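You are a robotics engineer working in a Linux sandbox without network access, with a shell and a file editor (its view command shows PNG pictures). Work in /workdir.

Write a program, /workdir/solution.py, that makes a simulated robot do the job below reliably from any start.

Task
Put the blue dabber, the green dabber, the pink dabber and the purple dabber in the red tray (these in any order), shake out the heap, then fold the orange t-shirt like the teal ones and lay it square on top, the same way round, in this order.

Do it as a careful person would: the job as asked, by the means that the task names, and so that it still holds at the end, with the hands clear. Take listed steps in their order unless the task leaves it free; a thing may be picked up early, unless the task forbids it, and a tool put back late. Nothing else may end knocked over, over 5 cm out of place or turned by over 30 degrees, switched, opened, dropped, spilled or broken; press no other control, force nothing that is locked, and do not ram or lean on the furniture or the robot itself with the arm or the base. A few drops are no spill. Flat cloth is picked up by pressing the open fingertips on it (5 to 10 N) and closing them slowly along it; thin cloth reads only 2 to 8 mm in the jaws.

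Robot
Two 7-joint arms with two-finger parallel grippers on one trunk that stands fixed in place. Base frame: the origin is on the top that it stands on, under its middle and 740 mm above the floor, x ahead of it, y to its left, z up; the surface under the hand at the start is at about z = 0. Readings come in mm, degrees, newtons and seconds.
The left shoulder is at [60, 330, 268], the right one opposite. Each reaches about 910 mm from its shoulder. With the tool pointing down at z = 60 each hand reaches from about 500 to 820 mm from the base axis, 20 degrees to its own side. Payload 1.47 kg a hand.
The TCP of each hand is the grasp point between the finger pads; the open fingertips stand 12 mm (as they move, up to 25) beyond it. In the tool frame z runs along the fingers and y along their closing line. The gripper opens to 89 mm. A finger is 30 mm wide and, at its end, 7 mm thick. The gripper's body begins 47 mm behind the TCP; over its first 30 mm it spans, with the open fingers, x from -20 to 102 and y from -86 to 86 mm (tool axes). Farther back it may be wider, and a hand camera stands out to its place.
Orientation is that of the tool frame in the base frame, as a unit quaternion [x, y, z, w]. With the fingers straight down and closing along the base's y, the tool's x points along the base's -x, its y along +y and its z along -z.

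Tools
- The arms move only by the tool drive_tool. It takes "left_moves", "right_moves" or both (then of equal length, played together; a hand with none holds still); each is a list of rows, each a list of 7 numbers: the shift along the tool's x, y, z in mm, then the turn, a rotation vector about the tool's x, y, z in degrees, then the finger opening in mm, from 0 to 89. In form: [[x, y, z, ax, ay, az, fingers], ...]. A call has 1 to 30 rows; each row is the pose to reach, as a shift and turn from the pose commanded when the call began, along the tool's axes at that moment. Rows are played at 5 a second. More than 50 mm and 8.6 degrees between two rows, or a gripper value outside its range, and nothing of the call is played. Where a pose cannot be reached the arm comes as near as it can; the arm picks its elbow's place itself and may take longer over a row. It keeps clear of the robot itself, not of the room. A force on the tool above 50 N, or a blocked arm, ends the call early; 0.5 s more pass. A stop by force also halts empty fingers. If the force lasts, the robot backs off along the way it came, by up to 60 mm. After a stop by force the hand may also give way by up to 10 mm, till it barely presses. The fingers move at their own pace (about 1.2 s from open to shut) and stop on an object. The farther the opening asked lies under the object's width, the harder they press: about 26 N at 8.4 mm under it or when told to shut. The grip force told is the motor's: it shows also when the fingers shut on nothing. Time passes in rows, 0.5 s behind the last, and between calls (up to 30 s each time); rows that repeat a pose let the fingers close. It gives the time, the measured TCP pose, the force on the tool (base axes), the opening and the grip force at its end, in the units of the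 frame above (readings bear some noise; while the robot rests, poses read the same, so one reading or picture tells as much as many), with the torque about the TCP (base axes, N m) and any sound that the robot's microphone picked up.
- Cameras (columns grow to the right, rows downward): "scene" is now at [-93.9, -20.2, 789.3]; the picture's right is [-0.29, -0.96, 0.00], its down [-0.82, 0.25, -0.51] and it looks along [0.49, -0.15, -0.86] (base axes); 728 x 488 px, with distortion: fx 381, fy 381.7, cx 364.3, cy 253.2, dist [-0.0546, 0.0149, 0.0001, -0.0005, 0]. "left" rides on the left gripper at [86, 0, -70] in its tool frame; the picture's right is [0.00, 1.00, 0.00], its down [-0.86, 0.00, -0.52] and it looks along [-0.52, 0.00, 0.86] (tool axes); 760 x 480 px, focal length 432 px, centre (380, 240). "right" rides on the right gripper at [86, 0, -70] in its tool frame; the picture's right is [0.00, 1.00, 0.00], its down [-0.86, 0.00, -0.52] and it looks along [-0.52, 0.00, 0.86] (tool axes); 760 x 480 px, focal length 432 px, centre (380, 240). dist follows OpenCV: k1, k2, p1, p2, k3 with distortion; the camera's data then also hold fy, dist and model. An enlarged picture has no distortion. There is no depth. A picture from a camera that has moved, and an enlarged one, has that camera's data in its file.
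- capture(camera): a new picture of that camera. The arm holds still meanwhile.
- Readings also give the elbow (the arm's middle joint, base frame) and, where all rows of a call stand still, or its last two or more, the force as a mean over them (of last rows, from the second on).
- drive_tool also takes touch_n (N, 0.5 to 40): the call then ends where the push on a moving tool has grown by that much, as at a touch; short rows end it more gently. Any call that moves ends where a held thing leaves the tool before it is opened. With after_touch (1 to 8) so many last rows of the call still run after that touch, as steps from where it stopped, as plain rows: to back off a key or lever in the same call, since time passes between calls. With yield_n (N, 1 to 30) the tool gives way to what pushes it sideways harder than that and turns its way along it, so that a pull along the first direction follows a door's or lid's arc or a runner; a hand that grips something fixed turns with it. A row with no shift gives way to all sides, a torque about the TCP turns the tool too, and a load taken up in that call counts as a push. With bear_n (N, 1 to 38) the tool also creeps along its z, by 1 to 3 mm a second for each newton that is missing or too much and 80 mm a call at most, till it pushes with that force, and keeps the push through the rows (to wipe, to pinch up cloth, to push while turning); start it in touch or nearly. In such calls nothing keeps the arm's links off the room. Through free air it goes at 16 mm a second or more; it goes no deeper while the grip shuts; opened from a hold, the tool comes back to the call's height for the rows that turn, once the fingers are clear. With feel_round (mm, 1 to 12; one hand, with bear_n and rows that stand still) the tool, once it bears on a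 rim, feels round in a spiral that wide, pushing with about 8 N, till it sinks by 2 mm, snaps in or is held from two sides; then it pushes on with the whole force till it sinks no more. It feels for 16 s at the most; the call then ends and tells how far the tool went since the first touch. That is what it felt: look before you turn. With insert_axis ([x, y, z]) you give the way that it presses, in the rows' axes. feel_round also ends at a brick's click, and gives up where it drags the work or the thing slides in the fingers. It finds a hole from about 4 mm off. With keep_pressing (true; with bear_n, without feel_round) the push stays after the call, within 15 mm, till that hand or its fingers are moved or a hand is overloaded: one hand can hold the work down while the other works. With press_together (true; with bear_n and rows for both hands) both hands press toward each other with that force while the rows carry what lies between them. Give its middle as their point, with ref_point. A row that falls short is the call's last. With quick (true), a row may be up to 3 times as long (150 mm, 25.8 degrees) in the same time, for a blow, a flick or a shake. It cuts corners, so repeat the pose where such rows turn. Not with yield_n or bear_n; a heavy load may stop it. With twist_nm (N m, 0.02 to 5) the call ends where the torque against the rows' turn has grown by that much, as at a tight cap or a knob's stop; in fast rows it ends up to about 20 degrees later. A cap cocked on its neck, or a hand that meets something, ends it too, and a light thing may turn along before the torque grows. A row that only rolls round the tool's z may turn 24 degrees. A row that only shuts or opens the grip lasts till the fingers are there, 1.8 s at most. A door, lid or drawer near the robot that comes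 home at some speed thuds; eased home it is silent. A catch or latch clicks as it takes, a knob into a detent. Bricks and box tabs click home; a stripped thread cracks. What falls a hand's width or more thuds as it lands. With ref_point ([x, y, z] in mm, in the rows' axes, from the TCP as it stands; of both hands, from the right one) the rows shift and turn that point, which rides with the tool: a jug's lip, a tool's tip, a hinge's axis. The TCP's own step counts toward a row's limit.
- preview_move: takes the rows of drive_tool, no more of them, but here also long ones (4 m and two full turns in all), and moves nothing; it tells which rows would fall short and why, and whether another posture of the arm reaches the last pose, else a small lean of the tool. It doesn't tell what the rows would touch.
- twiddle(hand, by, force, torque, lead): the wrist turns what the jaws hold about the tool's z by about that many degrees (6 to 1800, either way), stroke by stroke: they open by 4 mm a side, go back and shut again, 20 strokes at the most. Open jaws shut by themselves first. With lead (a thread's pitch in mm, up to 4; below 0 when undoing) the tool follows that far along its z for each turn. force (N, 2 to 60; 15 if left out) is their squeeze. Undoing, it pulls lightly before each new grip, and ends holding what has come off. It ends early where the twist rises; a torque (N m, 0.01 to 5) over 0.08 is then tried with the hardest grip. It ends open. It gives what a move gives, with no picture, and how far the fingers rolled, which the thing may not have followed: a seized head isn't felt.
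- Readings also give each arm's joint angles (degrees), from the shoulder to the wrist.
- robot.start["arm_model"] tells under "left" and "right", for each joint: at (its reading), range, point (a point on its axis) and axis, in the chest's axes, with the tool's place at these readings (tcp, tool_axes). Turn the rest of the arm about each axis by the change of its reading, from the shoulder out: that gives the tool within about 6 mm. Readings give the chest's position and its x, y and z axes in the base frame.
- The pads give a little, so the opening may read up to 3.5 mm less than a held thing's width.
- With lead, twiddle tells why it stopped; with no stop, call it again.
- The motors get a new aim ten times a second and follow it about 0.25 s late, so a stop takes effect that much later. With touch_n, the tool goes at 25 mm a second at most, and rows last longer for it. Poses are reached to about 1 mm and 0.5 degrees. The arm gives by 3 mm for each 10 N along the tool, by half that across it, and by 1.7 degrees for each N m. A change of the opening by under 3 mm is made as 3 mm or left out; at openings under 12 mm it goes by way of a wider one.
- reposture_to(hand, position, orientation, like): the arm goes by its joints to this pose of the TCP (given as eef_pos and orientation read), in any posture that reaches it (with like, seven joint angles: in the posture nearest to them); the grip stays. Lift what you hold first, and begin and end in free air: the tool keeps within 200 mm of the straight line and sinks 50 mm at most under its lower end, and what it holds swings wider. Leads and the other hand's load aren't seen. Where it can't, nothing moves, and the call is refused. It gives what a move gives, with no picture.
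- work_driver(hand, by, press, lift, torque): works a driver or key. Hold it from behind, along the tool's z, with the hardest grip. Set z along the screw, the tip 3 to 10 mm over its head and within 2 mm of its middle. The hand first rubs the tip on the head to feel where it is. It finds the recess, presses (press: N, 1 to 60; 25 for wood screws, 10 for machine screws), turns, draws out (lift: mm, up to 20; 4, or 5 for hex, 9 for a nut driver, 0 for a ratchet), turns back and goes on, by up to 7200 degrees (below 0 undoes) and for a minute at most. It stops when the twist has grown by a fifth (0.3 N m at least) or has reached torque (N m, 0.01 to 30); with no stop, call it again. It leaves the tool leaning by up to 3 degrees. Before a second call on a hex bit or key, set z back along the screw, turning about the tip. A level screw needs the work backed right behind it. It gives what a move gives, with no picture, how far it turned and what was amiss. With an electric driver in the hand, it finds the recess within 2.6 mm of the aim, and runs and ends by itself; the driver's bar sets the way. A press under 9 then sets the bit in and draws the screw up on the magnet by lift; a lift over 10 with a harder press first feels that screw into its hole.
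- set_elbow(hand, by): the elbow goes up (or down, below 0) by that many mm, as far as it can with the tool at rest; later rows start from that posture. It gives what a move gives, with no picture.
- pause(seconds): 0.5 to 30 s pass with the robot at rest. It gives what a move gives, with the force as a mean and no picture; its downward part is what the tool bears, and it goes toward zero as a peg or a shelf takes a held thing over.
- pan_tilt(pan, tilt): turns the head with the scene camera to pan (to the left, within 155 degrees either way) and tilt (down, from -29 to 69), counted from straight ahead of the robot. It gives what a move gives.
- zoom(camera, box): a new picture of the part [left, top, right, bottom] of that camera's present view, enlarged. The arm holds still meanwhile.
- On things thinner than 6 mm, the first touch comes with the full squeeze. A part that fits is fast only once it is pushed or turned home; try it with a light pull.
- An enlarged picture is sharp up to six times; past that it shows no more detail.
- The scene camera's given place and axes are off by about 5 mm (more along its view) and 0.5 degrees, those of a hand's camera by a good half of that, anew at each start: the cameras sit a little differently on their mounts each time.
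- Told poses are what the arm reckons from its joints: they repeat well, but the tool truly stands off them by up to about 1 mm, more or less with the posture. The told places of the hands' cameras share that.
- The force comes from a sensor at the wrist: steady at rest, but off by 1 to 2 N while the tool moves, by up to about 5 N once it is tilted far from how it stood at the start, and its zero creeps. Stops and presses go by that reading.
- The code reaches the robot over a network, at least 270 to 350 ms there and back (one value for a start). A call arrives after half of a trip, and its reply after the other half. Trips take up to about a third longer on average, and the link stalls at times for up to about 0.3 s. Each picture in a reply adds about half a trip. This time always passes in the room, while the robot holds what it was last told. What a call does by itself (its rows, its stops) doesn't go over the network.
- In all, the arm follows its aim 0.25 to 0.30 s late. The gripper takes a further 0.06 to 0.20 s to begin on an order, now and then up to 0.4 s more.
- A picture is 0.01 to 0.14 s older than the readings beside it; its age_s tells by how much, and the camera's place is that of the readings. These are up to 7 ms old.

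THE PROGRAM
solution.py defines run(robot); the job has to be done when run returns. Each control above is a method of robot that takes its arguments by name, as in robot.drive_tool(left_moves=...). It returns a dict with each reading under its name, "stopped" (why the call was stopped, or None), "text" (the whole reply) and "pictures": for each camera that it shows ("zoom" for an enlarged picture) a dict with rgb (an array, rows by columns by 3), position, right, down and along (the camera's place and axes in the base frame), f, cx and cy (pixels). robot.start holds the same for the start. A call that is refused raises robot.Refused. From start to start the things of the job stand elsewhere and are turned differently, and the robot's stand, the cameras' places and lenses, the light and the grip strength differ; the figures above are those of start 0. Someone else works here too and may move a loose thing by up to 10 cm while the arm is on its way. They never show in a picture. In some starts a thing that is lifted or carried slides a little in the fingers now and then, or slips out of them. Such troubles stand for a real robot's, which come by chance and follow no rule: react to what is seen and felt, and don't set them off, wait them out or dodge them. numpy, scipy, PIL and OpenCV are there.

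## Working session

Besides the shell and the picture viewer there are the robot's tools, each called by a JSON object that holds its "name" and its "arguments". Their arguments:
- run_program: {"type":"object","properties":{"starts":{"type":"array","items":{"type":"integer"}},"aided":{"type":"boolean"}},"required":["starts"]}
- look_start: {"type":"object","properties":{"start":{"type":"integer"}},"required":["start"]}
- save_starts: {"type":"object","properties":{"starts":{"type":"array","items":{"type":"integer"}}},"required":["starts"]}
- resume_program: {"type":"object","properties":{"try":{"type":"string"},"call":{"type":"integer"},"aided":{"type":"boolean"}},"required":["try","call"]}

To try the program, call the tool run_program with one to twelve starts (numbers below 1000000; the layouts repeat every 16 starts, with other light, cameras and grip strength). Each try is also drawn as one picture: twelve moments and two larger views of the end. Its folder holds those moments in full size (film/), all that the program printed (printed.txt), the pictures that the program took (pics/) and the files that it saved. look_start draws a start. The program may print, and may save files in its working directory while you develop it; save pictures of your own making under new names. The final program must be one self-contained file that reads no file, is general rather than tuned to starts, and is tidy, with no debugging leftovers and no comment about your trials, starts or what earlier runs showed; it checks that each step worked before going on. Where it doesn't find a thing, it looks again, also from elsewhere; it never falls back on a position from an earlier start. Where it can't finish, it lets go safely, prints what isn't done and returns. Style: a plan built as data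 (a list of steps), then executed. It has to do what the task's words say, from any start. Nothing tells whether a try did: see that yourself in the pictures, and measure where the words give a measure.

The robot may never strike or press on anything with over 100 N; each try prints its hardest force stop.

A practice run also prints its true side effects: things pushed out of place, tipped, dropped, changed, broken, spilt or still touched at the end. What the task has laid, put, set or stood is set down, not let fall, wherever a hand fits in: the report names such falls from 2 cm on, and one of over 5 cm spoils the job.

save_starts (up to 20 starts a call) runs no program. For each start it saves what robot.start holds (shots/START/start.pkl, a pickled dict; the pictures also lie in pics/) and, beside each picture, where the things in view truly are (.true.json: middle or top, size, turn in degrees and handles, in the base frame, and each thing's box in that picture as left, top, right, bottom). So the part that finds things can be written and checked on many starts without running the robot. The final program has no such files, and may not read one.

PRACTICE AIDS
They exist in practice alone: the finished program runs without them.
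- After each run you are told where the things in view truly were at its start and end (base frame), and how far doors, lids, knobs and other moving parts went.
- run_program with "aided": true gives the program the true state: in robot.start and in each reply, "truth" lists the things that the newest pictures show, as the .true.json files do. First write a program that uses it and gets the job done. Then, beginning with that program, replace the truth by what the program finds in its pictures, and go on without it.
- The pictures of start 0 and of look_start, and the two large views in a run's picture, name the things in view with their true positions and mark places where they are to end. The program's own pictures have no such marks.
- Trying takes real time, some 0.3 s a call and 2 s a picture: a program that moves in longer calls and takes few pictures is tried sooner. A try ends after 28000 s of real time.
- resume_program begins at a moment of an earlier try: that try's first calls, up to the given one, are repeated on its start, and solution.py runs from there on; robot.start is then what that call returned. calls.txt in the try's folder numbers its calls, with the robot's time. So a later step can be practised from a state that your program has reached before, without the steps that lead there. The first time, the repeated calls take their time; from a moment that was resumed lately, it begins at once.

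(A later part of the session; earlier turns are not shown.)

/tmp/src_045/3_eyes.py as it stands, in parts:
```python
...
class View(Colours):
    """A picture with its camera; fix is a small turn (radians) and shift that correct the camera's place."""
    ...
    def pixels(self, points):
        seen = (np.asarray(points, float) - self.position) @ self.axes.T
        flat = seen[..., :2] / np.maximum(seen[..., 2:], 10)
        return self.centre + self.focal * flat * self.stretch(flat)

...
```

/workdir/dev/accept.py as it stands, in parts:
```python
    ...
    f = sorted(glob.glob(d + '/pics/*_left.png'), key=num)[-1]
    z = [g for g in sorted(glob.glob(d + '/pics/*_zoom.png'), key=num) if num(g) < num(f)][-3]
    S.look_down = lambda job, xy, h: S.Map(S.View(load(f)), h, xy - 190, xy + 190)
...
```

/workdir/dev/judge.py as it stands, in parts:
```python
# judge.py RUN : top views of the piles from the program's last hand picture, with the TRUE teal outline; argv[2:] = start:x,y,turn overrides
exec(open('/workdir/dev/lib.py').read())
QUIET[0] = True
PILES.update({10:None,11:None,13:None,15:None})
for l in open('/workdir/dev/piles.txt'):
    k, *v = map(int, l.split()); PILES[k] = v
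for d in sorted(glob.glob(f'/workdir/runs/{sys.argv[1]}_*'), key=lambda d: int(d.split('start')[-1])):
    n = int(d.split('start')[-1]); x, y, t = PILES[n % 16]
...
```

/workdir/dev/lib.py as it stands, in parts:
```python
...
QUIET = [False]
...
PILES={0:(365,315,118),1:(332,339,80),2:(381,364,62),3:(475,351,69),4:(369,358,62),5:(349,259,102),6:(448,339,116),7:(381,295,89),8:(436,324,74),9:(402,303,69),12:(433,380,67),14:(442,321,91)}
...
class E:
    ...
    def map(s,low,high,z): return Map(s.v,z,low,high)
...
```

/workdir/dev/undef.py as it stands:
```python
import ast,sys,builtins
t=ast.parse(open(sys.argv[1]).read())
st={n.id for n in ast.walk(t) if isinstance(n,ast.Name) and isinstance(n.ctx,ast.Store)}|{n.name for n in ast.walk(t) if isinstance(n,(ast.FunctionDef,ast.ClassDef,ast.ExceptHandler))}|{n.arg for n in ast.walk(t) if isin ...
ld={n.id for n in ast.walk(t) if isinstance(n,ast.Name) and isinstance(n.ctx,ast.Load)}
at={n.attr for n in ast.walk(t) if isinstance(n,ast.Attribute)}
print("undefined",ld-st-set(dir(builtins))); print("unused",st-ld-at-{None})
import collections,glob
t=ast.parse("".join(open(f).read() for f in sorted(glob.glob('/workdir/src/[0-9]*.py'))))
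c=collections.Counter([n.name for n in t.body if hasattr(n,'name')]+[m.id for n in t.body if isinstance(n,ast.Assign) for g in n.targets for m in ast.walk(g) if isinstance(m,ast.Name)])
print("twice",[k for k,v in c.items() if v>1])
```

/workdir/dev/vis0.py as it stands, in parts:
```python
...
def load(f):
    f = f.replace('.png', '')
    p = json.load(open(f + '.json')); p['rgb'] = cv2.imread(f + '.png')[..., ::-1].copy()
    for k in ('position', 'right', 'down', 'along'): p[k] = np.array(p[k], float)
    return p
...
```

View /workdir/pics/c.png

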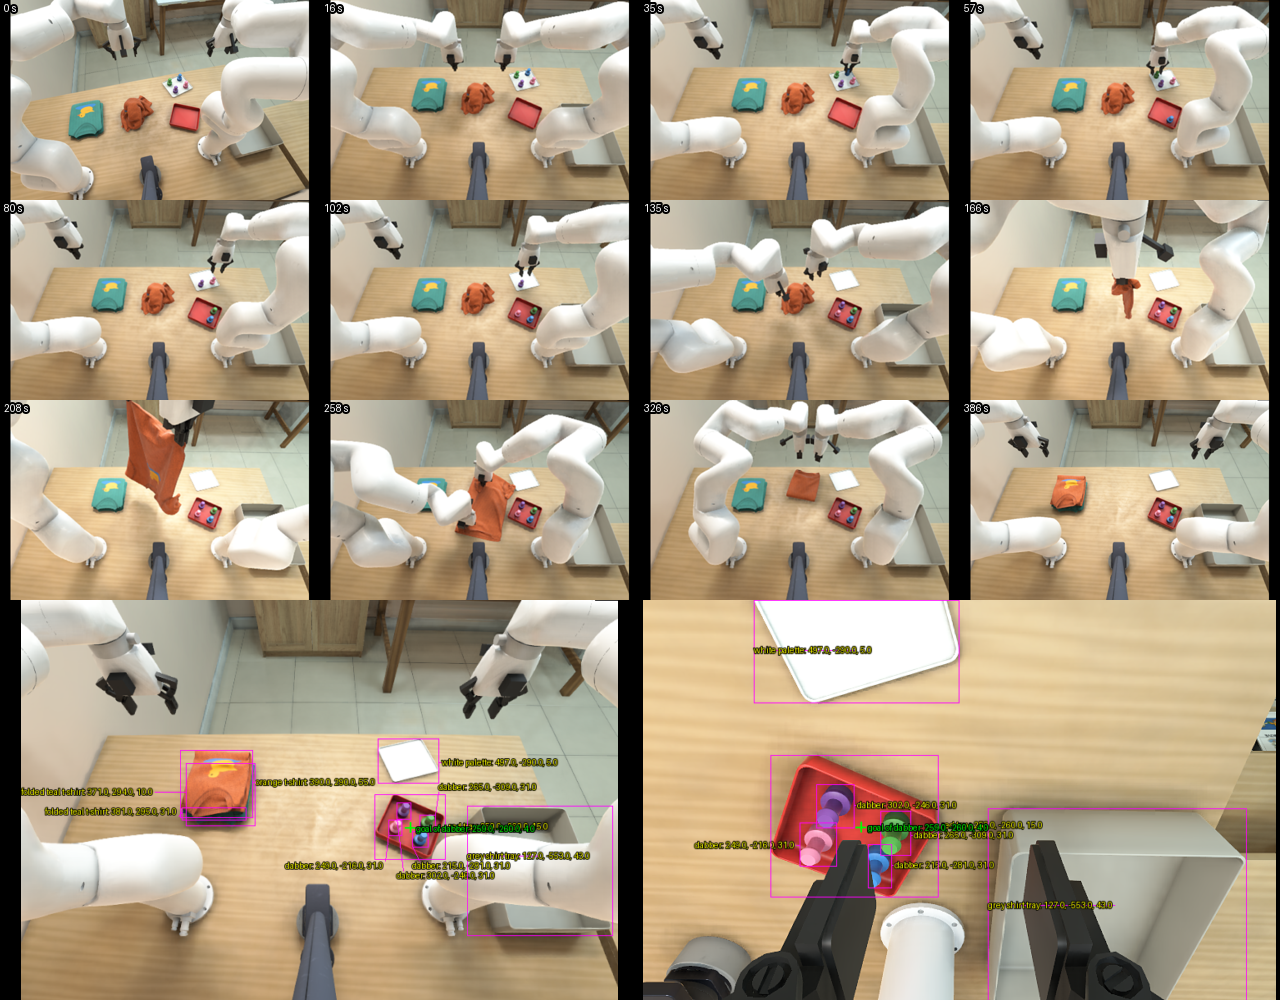

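```bash
cd /workdir && cat > dev/side.py <<'E'
exec(open('/workdir/dev/lib.py').read())
QUIET[0] = True
for l in open('/workdir/dev/piles.txt'):
    k, *v = map(int, l.split()); PILES[k] = v
ims = []
for d in sorted(glob.glob(f'/workdir/runs/{sys.argv[1]}_*')):
    n = int(d.split('start')[-1]); x, y, t = PILES[n % 16]
    fs = sorted(glob.glob(d + '/pics/*_zoom.png'), key=lambda f: int(os.path.basename(f).split('_')[0]))
    for f in fs[::-1]:
        v = View(load(f)); p = v.pixels(np.array([[x + a, y + b, z] for a in (-140, 140) for b in (-140, 140) for z in (0, 60)], float))
        c = p.mean(0); h, w = v.rgb.shape[:2]
        if 0 < c[0] < w and 0 < c[1] < h: break
    s = (p.max(0) - p.min(0)).max() * 0.85
    M = np.array([[s / 400, 0, c[0] - s / 2], [0, s / 400, c[1] - s / 2]])
    im = cv2.warpAffine(v.rgb, M, (400, 400), flags=cv2.INTER_CUBIC | cv2.WARP_INVERSE_MAP)
    cv2.putText(im, f'{n} {os.path.basename(f)}', (2, 14), 0, 0.5, (0, 0, 255), 1)
    ims.append(im)
ims += [ims[0] * 0] * (-len(ims) % 4)
cv2.imwrite('/workdir/pics/c.png', np.vstack([np.hstack(ims[i:i + 4]) for i in range(0, len(ims), 4)])[..., ::-1])
E
python3 dev/side.py 045
```

```text
(no output)
```

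View /workdir/pics/c.png

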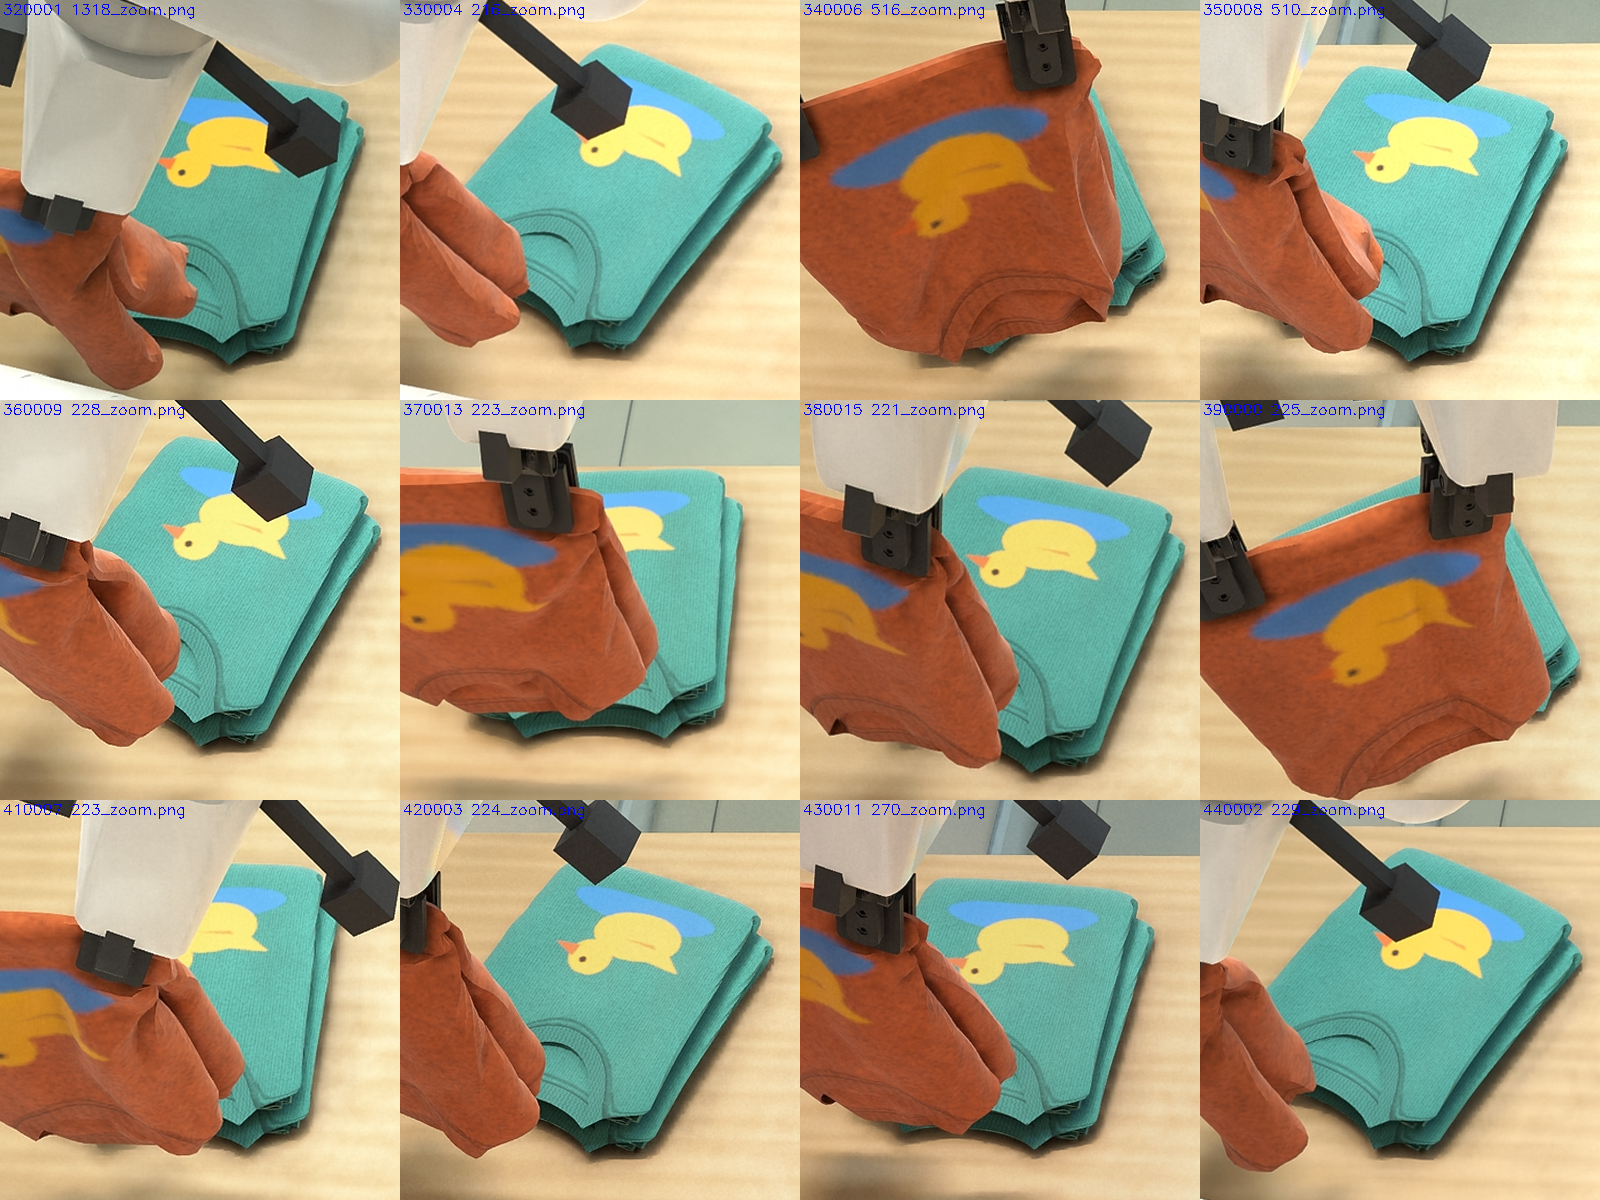

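```bash
cd /workdir && cmp solution.py /tmp/solution_045.py && echo same && python3 - <<'E'
import cv2, glob, os, numpy as np
ims=[]
for d in sorted(glob.glob('runs/045_*')):
    f=sorted(glob.glob(d+'/film/*.png'))[-1]
    im=cv2.imread(f); hsv=cv2.cvtColor(im,cv2.COLOR_BGR2HSV)
    m=((hsv[...,0]>=4)&(hsv[...,0]<=12)&(hsv[...,1]>135)&(hsv[...,2]>110)).astype(np.uint8)
    m[:, im.shape[1]//2:]=0
    m=cv2.morphologyEx(m,cv2.MORPH_OPEN,np.ones((5,5),np.uint8))
    n,l,st,c=cv2.connectedComponentsWithStats(m); k=1+np.argmax(st[1:,4]); cx,cy=st[k,0]+st[k,2]/2, st[k,1]+st[k,3]/2
    s=im.shape[1]*0.18
    M=np.array([[s/400,0,cx-s/2],[0,s/400,cy-s/2]])
    o=cv2.warpAffine(im,M,(400,400),flags=cv2.INTER_CUBIC|cv2.WARP_INVERSE_MAP)
    cv2.putText(o,d.split('start')[-1],(2,14),0,0.5,(255,0,0),1); ims.append(o)
cv2.imwrite('pics/c.png',np.vstack([np.hstack(ims[i:i+4]) for i in range(0,12,4)]))
E
for d in runs/045_*; do echo "$d: $(tr '\n' '|' < $d/printed.txt)"; done
```

```text
same
runs/045_start320001: lay it on the teal pile: the shirt is not folded neatly|lay it on the teal pile: the shirt is not folded neatly|lay it on the teal pile: the shirt is not folded neatly|Done.|
runs/045_start330004: Done.|
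runs/045_start340006: see that it lies square on the pile: the shirt is not folded neatly|Done.|
runs/045_start350008: lay it on the teal pile: the shirt is not folded neatly|Done.|
runs/045_start360009: Done.|
runs/045_start370013: Done.|
runs/045_start380015: Done.|
runs/045_start390000: Done.|
runs/045_start410007: Done.|
runs/045_start420003: Done.|
runs/045_start430011: Done.|
runs/045_start440002: Done.|
```

View /workdir/pics/c.png

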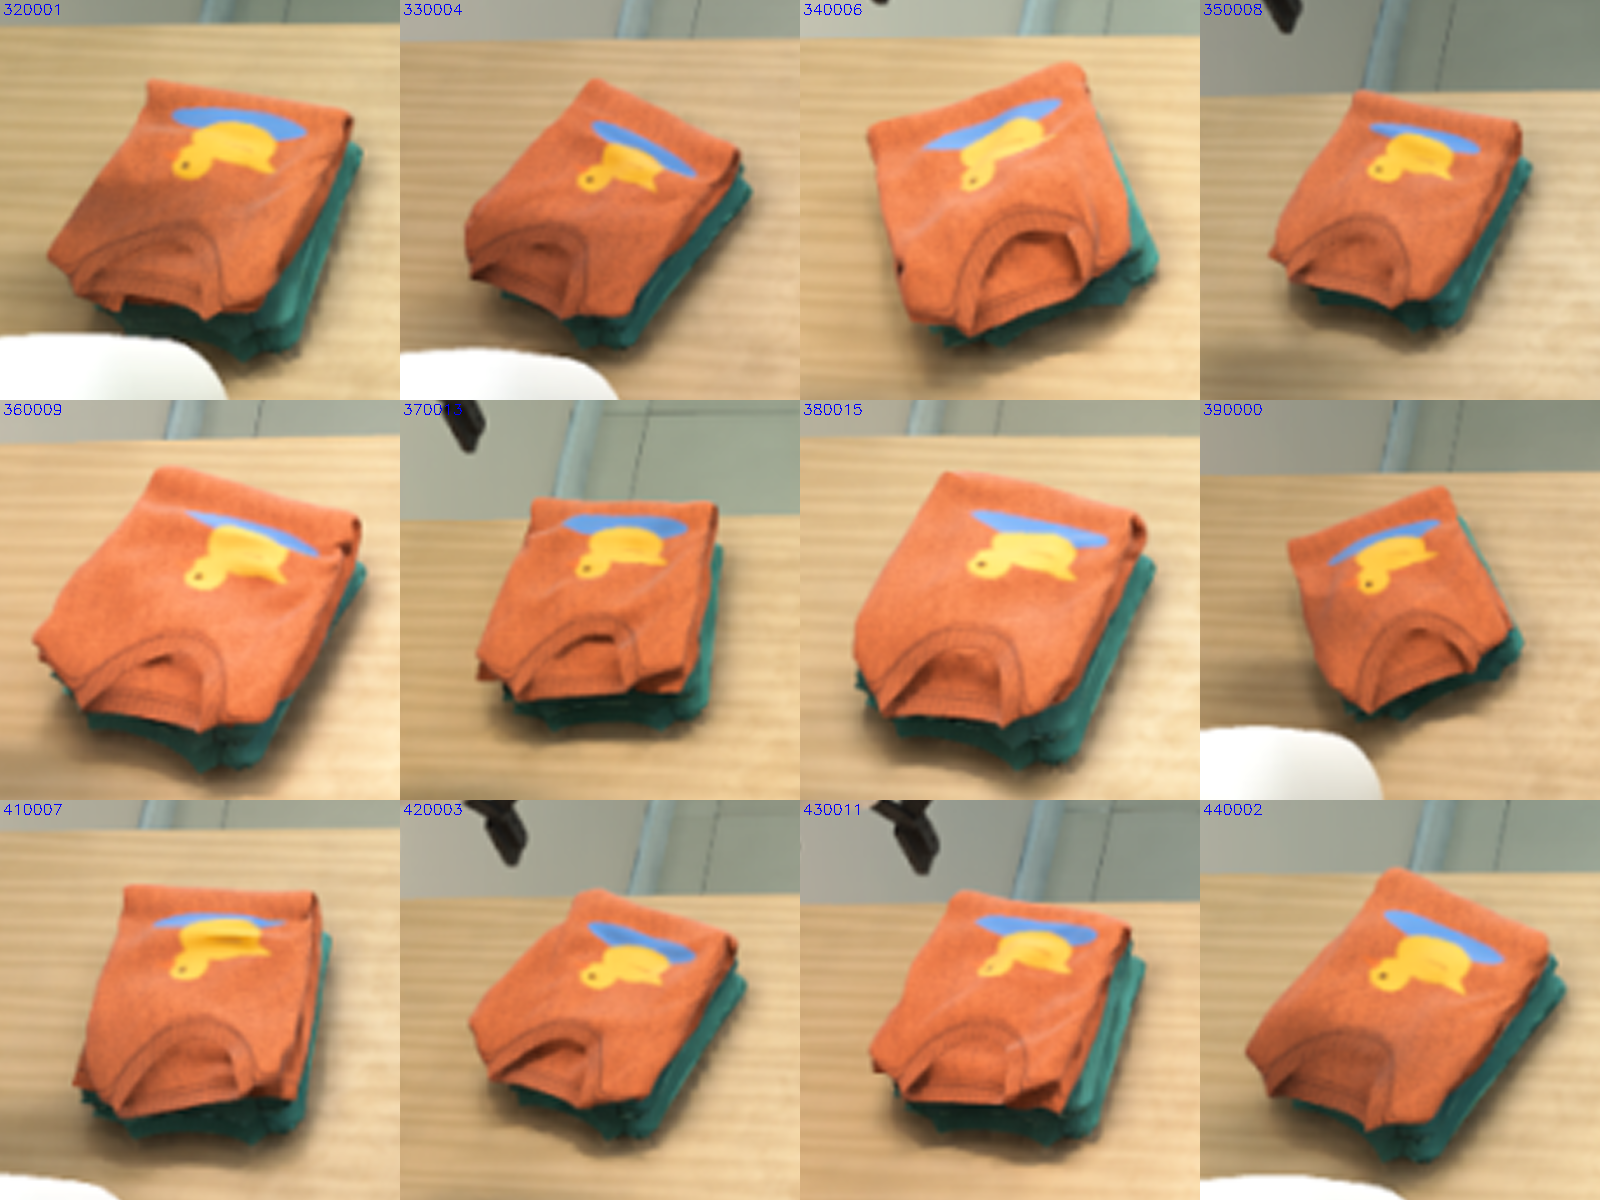

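```bash
cd /workdir && cat src/8_fold.py src/9_plan.py
```

```text
# ------------------------------------------------------------------------------------------- folding

TABLE_PACKET_SIZE = FOLDED_SIZE - [12, 0]
STRIP_BITE, PACKET_BITE = 26.0, 42.0
CARRY_Z = 280.0
DRAPE_TWIST = 1.5       # the packet turns this far to the left as it is draped on the pile


def see_flat_shirt(job, folded=()):
    cloth = see_shirt(job)
    shirt = flat_shirt(cloth, job.heading, folded)
    if not shirt:
        draw("bad", cloth.map, cloth.mask)  #DEV
        raise Disorder("the shirt does not lie straight and flat")
    job.heading = shirt.heading
    return cloth, shirt


def fold_side(job, side, folded):
    """Folds one side in with its sleeve: one hand takes it near the hem, the other at the sleeve.

    The first fold keeps its distance from the collar, less what it rolls outward later; the second keeps its
    distance from the first.
    """
    arms = job.arms
    cloth, shirt = see_flat_shirt(job, folded)
    outward = shirt.heading + 90 * side
    collar = collar_across(cloth, shirt)
    grips, creases = {}, {}
    for hand, along, bite, rolls_out in (("left", 50, 22, 6), ("right", SHIRT_LENGTH - 108, 30, 1)):
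        middle = shirt.world([along, 0])
        out = cloth.edge(middle, outward) - bite
        grips[hand] = Grip(middle + out * unit(outward), outward, 180 + shirt.heading, 36)
        if not grips[hand].make_room(job, outward + 180, out - STRIP_WIDTH / 2 - 15):
            raise Disorder("there is no room for the fingers beside the shirt")
        if folded:
            aside = STRIP_WIDTH / 2 - cloth.edge(middle, outward + 180, 40)
        else:
            aside = side * collar * along / SHIRT_LENGTH - rolls_out
        creases[hand] = STRIP_WIDTH / 2 - 1.5 + np.clip(aside, -12, 12)
    draw("side", cloth.map, cloth.mask, [], [g.xy for g in grips.values()]); note("creases", creases)  #DEV
    pinch(job, cloth, grips, z=5, thickness=1.5)

    def poses(turn, rise, opening=0, further=0):
        """The flap turned over by an angle."""
        result = {}
        for hand, grip in grips.items():
            along, across = shirt.local(grip.xy)
            flap = side * across - creases[hand]
            across = creases[hand] + 4 + (flap - 4) * np.cos(turn) - further
            result[hand] = Pose(shirt.world([along, side * across]), rise + 0.8 * flap * np.sin(turn), grip.yaw, opening)
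        return result

    arms.move(*[poses(turn, 3 + 3 * turn) for turn in np.linspace(0, np.pi, 9)[1:]])
    check_hold(arms)
    arms.move(*[poses(np.pi, 14, 20, 6)] * 3)
    arms.move(poses(np.pi, 16, 20, 34), poses(np.pi, 70, 20, 42), shift=15)


def fold_in_half(job):
    """Takes the strip by its hem and lays that over the sleeves, which stay where they are."""
    arms = job.arms
    cloth, strip = see_flat_shirt(job, (1, -1))
    back, bite = strip.heading + 180, STRIP_BITE
    lower, upper = ([side * cloth.edge(strip.world([along, 0]), strip.heading + 90 * side, 20) for side in (1, -1)]
                    for along in (50, SHIRT_LENGTH - 90))
    top = np.percentile(strip.local(cloth.points)[:, 0], 99.8)
    grips = {}
    for (hand, side), border in zip(SIDE.items(), lower):
        start = strip.world([100, border - 28 * side])
        grips[hand] = Grip(start + (cloth.edge(start, back) - bite) * unit(back), back - 20 * side, back + 70 * side, bite + 16)
    draw("half", cloth.map, cloth.mask, [], [g.xy for g in grips.values()])  #DEV
    hems = {hand: strip.local(grip.xy)[0] - bite for hand, grip in grips.items()}
    pinch(job, cloth, grips, z=6)

    def poses(share, z, opening=0, further=0):
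        result = {}
        for hand, grip in grips.items():
            along = strip.local(grip.xy)[0]
            way = np.array([top + hems[hand] - 2 * along, np.mean(upper) - np.mean(lower)])
            result[hand] = Pose(grip.xy + (share * way + [further, 0]) @ strip.axes(), z,
                                grip.yaw + 35 * share * SIDE[hand], opening)
        return result

    arms.move(*[poses((1 - np.cos(t)) / 2, 3 + 25 * t / np.pi + 135 * np.sin(t)) for t in np.linspace(0, np.pi, 15)[1:]])
    check_hold(arms)
    arms.move(*[poses(1, 28, 26, 8)] * 3, poses(1, 28, 26, 42), poses(1, 80, 26, 48), shift=15)


def measure_packet(cloth, heading, size, evenness):
    """The box of the folded shirt, if it is square, about that size, and nothing sticks out by more than evenness."""
    packet = bounding_box(cloth.points, heading, 0.1)
    filled = len(cloth.points) / packet.size.prod()
    sides = np.array([[cloth.edge(packet.world([along, 0]), packet.heading + turn, 2) for along in range(-100, 101, 10)]
                      for turn in (90, -90)])
    sticks_out = (sides.max(1) - np.median(sides, 1)).max()
    note("packet", packet.origin, round(packet.heading, 1), packet.size, "out", round(sticks_out), "filled", round(100 * filled))  #DEV
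    draw("packet", cloth.map, cloth.mask, [packet.corners()])  #DEV
    if np.abs(packet.size - size).max() > 23 or filled < 0.87 or sticks_out > evenness:
        raise Disorder("the shirt is not folded neatly")
    return packet


def lift_packet(job):
    """Pinches the packet at its fold and lifts it till it hangs with its front toward the robot.

    Gives the place between the hands, and how far each hand is from the middle line.
    """
    arms = job.arms
    cloth = see_shirt(job, 10)
    packet = measure_packet(cloth, job.heading, TABLE_PACKET_SIZE, evenness=8)
    back = packet.heading + 180
    grips = {}
    for hand, side in SIDE.items():
        start = packet.world([0, side * (packet.size[1] / 2 - 30)])
        grips[hand] = Grip(start + (cloth.edge(start, back) - PACKET_BITE) * unit(back), back, back + 90 * side,
                           PACKET_BITE + 20, dip=7)
    pinch(job, cloth, grips, z=16, force=9, thickness=4)
    arms.move(*[{hand: replace(grip, xy=grip.xy - ahead * unit(back)).pose(z, 0) for hand, grip in grips.items()}
                for ahead, z in ((5, 40), (50, 110), (110, 190), (120, CARRY_Z))])
    check_hold(arms)
    left, right = (arms.tip(hand)[:2] for hand in HANDS)
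    job.eyes.zoom((left + right) / 2 - 170, (left + right) / 2 + 170, 120)  #DEV
    return Frame((left + right) / 2, packet.heading), norm(left - right) / 2


def lay_on_pile(job):
    """Carries the hanging packet to the pile's near end and drapes it on from there, which turns it front up."""
    arms = job.arms
    survey_things(job)
    lifted, spread = lift_packet(job)
    first, last, low = -FOLDED_SIZE[0] / 2 - 19, FOLDED_SIZE[0] / 2 - PACKET_BITE + 2, PILE_HEIGHT + 17

    def poses(place, along, z, opening=0, trail=0):
        """Both hands across a place, the fingers trailing by an angle, each wrist rolled no further than it can."""
        result = {}
        for hand, side in SIDE.items():
            xy, yaw = place.world([along, side * (spread + 3)]), place.heading + 180 + 90 * side
            lean = max(arms.lean_vector(hand, at_height(xy, z)) @ unit(place.heading), 0)
            xy -= 0.3 * lean * unit(place.heading)      # the cloth has further to go round fingers that lean forward
            yaw += np.clip(roll(hand, xy, yaw), -165, 165) - roll(hand, xy, yaw)
            crossed = xy[1] * side < 0
            result[hand] = Pose(xy, z + opening / 2 * np.sin(np.radians(lean)), yaw, opening,
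                                tilt=crossed * trail * unit(bearing(hand, xy) - 90 * side))
        return result

    for _ in range(3):
        pile = replace(job.pile, heading=job.pile.heading - DRAPE_TWIST)
        way = [poses(Frame(lifted.origin + k * (pile.world([first, 0]) - lifted.origin),
                           lifted.heading + k * (pile.heading - lifted.heading)), 0, CARRY_Z, trail=15 * k)
               for k in np.linspace(0, 1, 7)]
        arms.move(*way[1:])
        check_hold(arms)
        if not pile_has_moved(job):
            break
        arms.move(*way[-2::-1])
        find_pile(job)
    else:
        raise Setback("the pile does not stay in place")
    arms.move(poses(pile, first, 254 - PACKET_BITE, trail=15), poses(pile, -32, 150, trail=10), poses(pile, last - 20, low + 20),
              poses(pile, last, low), shift=25)
    job.eyes.zoom(pile.origin - 170, pile.origin + 170, 50)  #DEV
    wide = PACKET_BITE + 10
    arms.move(*[poses(pile, last - 6 + opening / 2, low, opening) for opening in (20, 35, wide, wide)])
    arms.move(*[poses(pile, last + wide + further, z, wide) for further, z in ((-20, low + 12), (12, low + 15), (18, HOVER))],
              shift=15)


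def look_down(job, xy, z):
    """A map of a place from the nearer hand's camera, which is turned to look straight down on it."""
    arms = job.arms
    hand, other = sorted(HANDS, key=lambda hand: norm(xy - SHOULDER[hand]))
    arms.park([other])
    toward = bearing(hand, xy)
    above = Pose(Frame(xy, toward).world([20, -29]), 290, toward + 340, 89, lean=-31)
    arms.travel(hand, above)
    arms.move({hand: above})
    return Map(job.eyes.hand(hand), z, xy - 190, xy + 190)


def find_collar(cloth, packet):
    """The middle of the collar, found by its arch at the packet's near end, or None if it does not show."""
    shade = cv2.GaussianBlur(np.log(cloth.map.rgb[..., 2] + 10.0), (0, 0), 0.8)
    lines = np.minimum(cv2.morphologyEx(shade, cv2.MORPH_BLACKHAT, disc(4)), 0.2) * morph(cloth.mask, cv2.MORPH_ERODE, 3)
    lines = cv2.GaussianBlur(lines, (0, 0), 4)
    arch = unit(np.arange(-75, 76, 5)).T * [58, 48]
    middles = np.array(list(product(range(-124, -89, 2), range(-40, 41, 2))))
    scores = cloth.map.sample(lines, packet.world(middles[:, None] + arch)).mean(1)
    note("collar", middles[np.argmax(scores)], round(scores.max() / np.median(lines[cloth.mask]), 2))  #DEV
    return packet.world(middles[np.argmax(scores)]) if scores.max() > 1.4 * np.median(lines[cloth.mask]) else None


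def check_pile(job):
    """The shirt has to lie even with the pile's edges, its collar in the middle of the same end as theirs."""
    pile = job.pile
    cloth = Cloth(look_down(job, pile.origin, PILE_HEIGHT + 12))
    draw("pile", cloth.map, None, [pile.corners()])  #DEV
    job.arms.park()
    job.eyes.zoom(pile.origin - 150, pile.origin + 150, 50); report(job)  #DEV
    packet = measure_packet(cloth, pile.heading, FOLDED_SIZE, evenness=12)
    collar = find_collar(cloth, packet)
    note("final", pile.local(packet.corners()) - pile.local(pile.corners()), "collar", collar)  #DEV
    job.n = getattr(job, "n", 0) + 1  #DEV
    if job.n <= FORCED: raise Disorder("forced")  #DEV
    middle_lines = (packet, Frame(packet.origin, pile.heading))
    if collar is None or max(abs(line.local(collar)[1]) for line in middle_lines) > 21:
        raise Disorder("the collar does not show in the middle")
    overhang = (np.abs(pile.local(cloth.outline)) - pile.size / 2).max()
    if overhang > 16 or np.abs(pile.local(packet.corners()) - pile.local(pile.corners())).max() > 23:
        raise Disorder("the shirt does not lie square on the pile")


# ------------------------------------------------------------------------------------------ the plan

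@dataclass
class Step:
    name: str
    action: Callable
    arguments: tuple = ()
    tries: int = 4          # in a row
    back_to: str = None     # where to take up the job if they do not help


SHAKE = "shake out the heap and lay the shirt flat"
FRESH_STARTS = 6        # times that the job may be sent back
UNREADABLE = (ValueError, IndexError, cv2.error)        # raised by measuring a picture that lacks the thing
PLAN = [
    Step("look round", survey_room),
    Step("calibrate the scene camera", calibrate_scene_camera),
    *[Step(f"put the {colour} dabber in the red tray", stow_dabber, (colour,), 6) for colour in DABBERS],
    Step("see that all dabbers are in the tray", check_dabbers),
    Step(SHAKE, shake_out, (), 12),
    Step("fold in the left side", fold_side, (1, ()), 3, SHAKE),
    Step("fold in the right side", fold_side, (-1, (1,)), 3, SHAKE),
    Step("fold the shirt in half", fold_in_half, (), 3, SHAKE),
    Step("lay it on the teal pile", lay_on_pile, (), 3, SHAKE),
    Step("see that it lies square on the pile", check_pile, (), 2, SHAKE),
    Step("see that the dabbers are still in the tray", check_dabbers),
]


def set_down(job):
    """Brings what the hands hold down to the table: cloth is drawn out along the free lane."""
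    arms = job.arms
    full = holding(arms)
    if any(arms.width(hand) > 14 for hand in full):
        arms.move({hand: arms.pose(hand, z=LYING_GRIP_Z) for hand in full}, touch_n=3)
    elif any(arms.tip(hand)[2] > 40 for hand in full):
        arms.move({hand: arms.pose(hand, z=max(arms.tip(hand)[2], CARRY_Z)) for hand in HANDS}, within=60)
        arms.park([hand for hand in HANDS if hand not in full])
        tips = np.array([arms.tip(hand)[:2] for hand in full])
        held = Frame(tips.mean(0), wrap(heading_of(tips[0] - tips[1]) - 90) if len(full) == 2 else 0)
        lane = free_middle(job)

        def poses(ahead, turned, z):
            place = Frame(lane + [ahead, 0], turned * held.heading)
            return {hand: Pose(place.world(held.local(xy)), z, arms.pose(hand).yaw + place.heading - held.heading)
                    for hand, xy in zip(full, tips)}

        arms.move(poses(0, 1, 500), poses(0, 0.5, 500), poses(0, 0, 500), poses(150, 0, 460), poses(-150, 0, 100),
                  poses(-150, 0, 25))


def open_hands(job):
    arms = job.arms
    arms.move(*[{hand: arms.pose(hand, opening=min(max(arms.width(hand) + 14, 30), 60)) for hand in HANDS}] * 4)


def let_go(job):
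    """Sets down what is held, opens the hands and takes them away; each part is tried even if another fails."""
    for part in (set_down, open_hands, lambda job: job.arms.park()):
        try:
            part(job)
        except (Setback, job.arms.robot.Refused) as trouble:
            print(f"while letting go: {trouble}")


def attempt(job, step):
    """Tries a step till it has worked, letting go after each setback. Tells whether it did."""
    for _ in range(step.tries):
        try:
            note("STEP", step.name)  #DEV
            step.action(job, *step.arguments)
            return True
        except (Setback, job.arms.robot.Refused, *UNREADABLE) as trouble:
            print(f"{step.name}: {trouble}")
            note("SETBACK", trouble, "" if isinstance(trouble, Setback) else traceback.format_exc())  #DEV
            let_go(job)
            if isinstance(trouble, Disorder):
                break
    return False


def execute(job, plan):
    names = [step.name for step in plan]
    index = sent_back = 0
    while index < len(plan):
        step = plan[index]
        if attempt(job, step):
            index += 1
        elif step.back_to and sent_back < FRESH_STARTS:
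            sent_back += 1
            index = names.index(step.back_to)
        else:
            print("Not done: " + "; ".join(names[index:]))
            return
    print("Done.")


def run(robot):
    execute(Job(robot), PLAN)
```

```bash
cd /workdir && cat build.sh final.sh; ls -lt dev | head -30; tail -n 16 runs/045_start410007/calls.txt | cut -c1-160; cat dev/t4.py
```

```text
#!/bin/bash
# build.sh dev/tN.py : development build
set -e; cd /workdir; cat src/[0-9]*.py dev/hooks.py "$@" > solution.py; python3 -m py_compile solution.py
#!/bin/bash
# final.sh : the clean build
set -e; cd /workdir; cat src/[0-9]*.py | grep -v '#DEV$' > solution.py; python3 -m py_compile solution.py; python3 dev/undef.py solution.py
total 228
-rw-r--r-- 1 agent agent 1098 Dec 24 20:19 side.py
-rw-r--r-- 1 agent agent 1152 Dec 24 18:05 accept.py
-rw-r--r-- 1 agent agent 2027 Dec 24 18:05 strict.py
-rw-r--r-- 1 agent agent 1478 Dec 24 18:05 judge.py
-rw-r--r-- 1 agent agent 1219 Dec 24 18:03 strict2.py
-rw-r--r-- 1 agent agent 1220 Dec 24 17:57 close.py
-rw-r--r-- 1 agent agent   56 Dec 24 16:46 piles.txt
-rw-r--r-- 1 agent agent  949 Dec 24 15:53 collar.py
-rw-r--r-- 1 agent agent 1764 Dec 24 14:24 t4.py
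-rw-r--r-- 1 agent agent  925 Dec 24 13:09 q15.py
-rw-r--r-- 1 agent agent  811 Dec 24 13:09 views.py
-rw-r--r-- 1 agent agent 1476 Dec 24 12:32 q14.py
-rw-r--r-- 1 agent agent 1227 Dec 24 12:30 q13.py
-rw-r--r-- 1 agent agent 1663 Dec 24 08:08 q12.py
-rw-r--r-- 1 agent agent 1805 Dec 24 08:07 q11.py
-rw-r--r-- 1 agent agent  831 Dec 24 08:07 q10.py
-rw-r--r-- 1 agent agent 1296 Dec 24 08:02 q9.py
-rw-r--r-- 1 agent agent 2005 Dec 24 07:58 q8.py
-rw-r--r-- 1 agent agent  954 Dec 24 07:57 q7.py
-rwxr-xr-x 1 agent agent  739 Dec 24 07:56 tab.sh
-rw-r--r-- 1 agent agent  624 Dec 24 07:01 t3.py
-rw-r--r-- 1 agent agent 1529 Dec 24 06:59 q6.py
-rw-r--r-- 1 agent agent  980 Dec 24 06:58 q5.py
-rw-r--r-- 1 agent agent 1193 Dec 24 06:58 q4.py
-rw-r--r-- 1 agent agent  668 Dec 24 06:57 mkset.py
-rw-r--r-- 1 agent agent  792 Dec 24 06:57 q3.py
-rw-r--r-- 1 agent agent  962 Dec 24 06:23 undef.py
-rw-r--r-- 1 agent agent 1170 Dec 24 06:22 q2.py
-rw-r--r-- 1 agent agent 1498 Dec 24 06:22 q1.py
181 349.4 s drive_tool
182 352.5 s drive_tool
183 355.0 s drive_tool
184 357.8 s drive_tool
185 361.3 s drive_tool
186 361.7 s zoom
187 365.8 s drive_tool
188 367.4 s drive_tool
189 370.2 s drive_tool
190 374.4 s reposture_to
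191 377.1 s reposture_to
192 378.7 s drive_tool
193 379.2 s capture
194 384.0 s reposture_to
195 384.4 s zoom
196 385.2 s zoom

FORCED = int(START % 16 in (6, 14))
MOST_LIFTS = 16
FRESH_STARTS = 2
# own fault injection: (function, nth move in it, hand, share of the waypoints before the hand lets go)
FAULTS = {
 1: [("fold_side", 4, "left", .5)],
 4: [("shake", 1, "right", .5)],
 3: [("shake", 2, "left", .5)],
 7: [("fold_side", 1, "left", .5)],
 13: [("fold_in_half", 1, "right", .5)],
 12: [("lay_on_pile", 2, "right", .25)],
 9: [("lay_by_hem", 1, "left", .67)],
 5: [("lift_packet", 1, "right", .75)],
 11: [("lay_front_up", 1, "right", .5)],
 15: [("swing", 1, "right", .5)],
}.get(START % 16, [])
SEEN = {}
plain_move = Arms.move
def move(self, *way, **kw):
    who = [f.name for f in traceback.extract_stack()[:-1] if f.name not in ("carry",)][-1]
    SEEN[who] = SEEN.get(who, 0) + 1
    for name, n, hand, share in FAULTS:
        if (name, n) == (who, SEEN[who]):
            k = max(int(round(len(way) * share)), 1)
            plain_move(self, *way[:k], **kw)
            o = self.aim[hand][6]
            note("FAULT", name, hand)
            plain_move(self, *[{hand: self.pose(hand, opening=35)}] * 5)
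            plain_move(self, *[{hand: self.pose(hand, opening=o)}] * 4)
            return plain_move(self, *way[k:], **kw) if way[k:] else False
    return plain_move(self, *way, **kw)
Arms.move = move
def report(job):
    for t in job.arms.robot.truth or []:
        if "orange" in t["name"]: note("T", job.pile.local(np.array(t["corners"])[:, :2]).round(), "neck", job.pile.local(t["neck"][:2]).round(), t["neck"][2], "own", job.pile.local(np.array(t["own_corners"])[:, :2]).round(), t["top_z"])
def run(robot):
    robot = Spy(robot)
    job = Job(robot)
    for s in PLAN[:2]: attempt(job, s)
    keep("fix", (job.eyes.fix, job.far_edge))
    execute(job, PLAN[2:])
```

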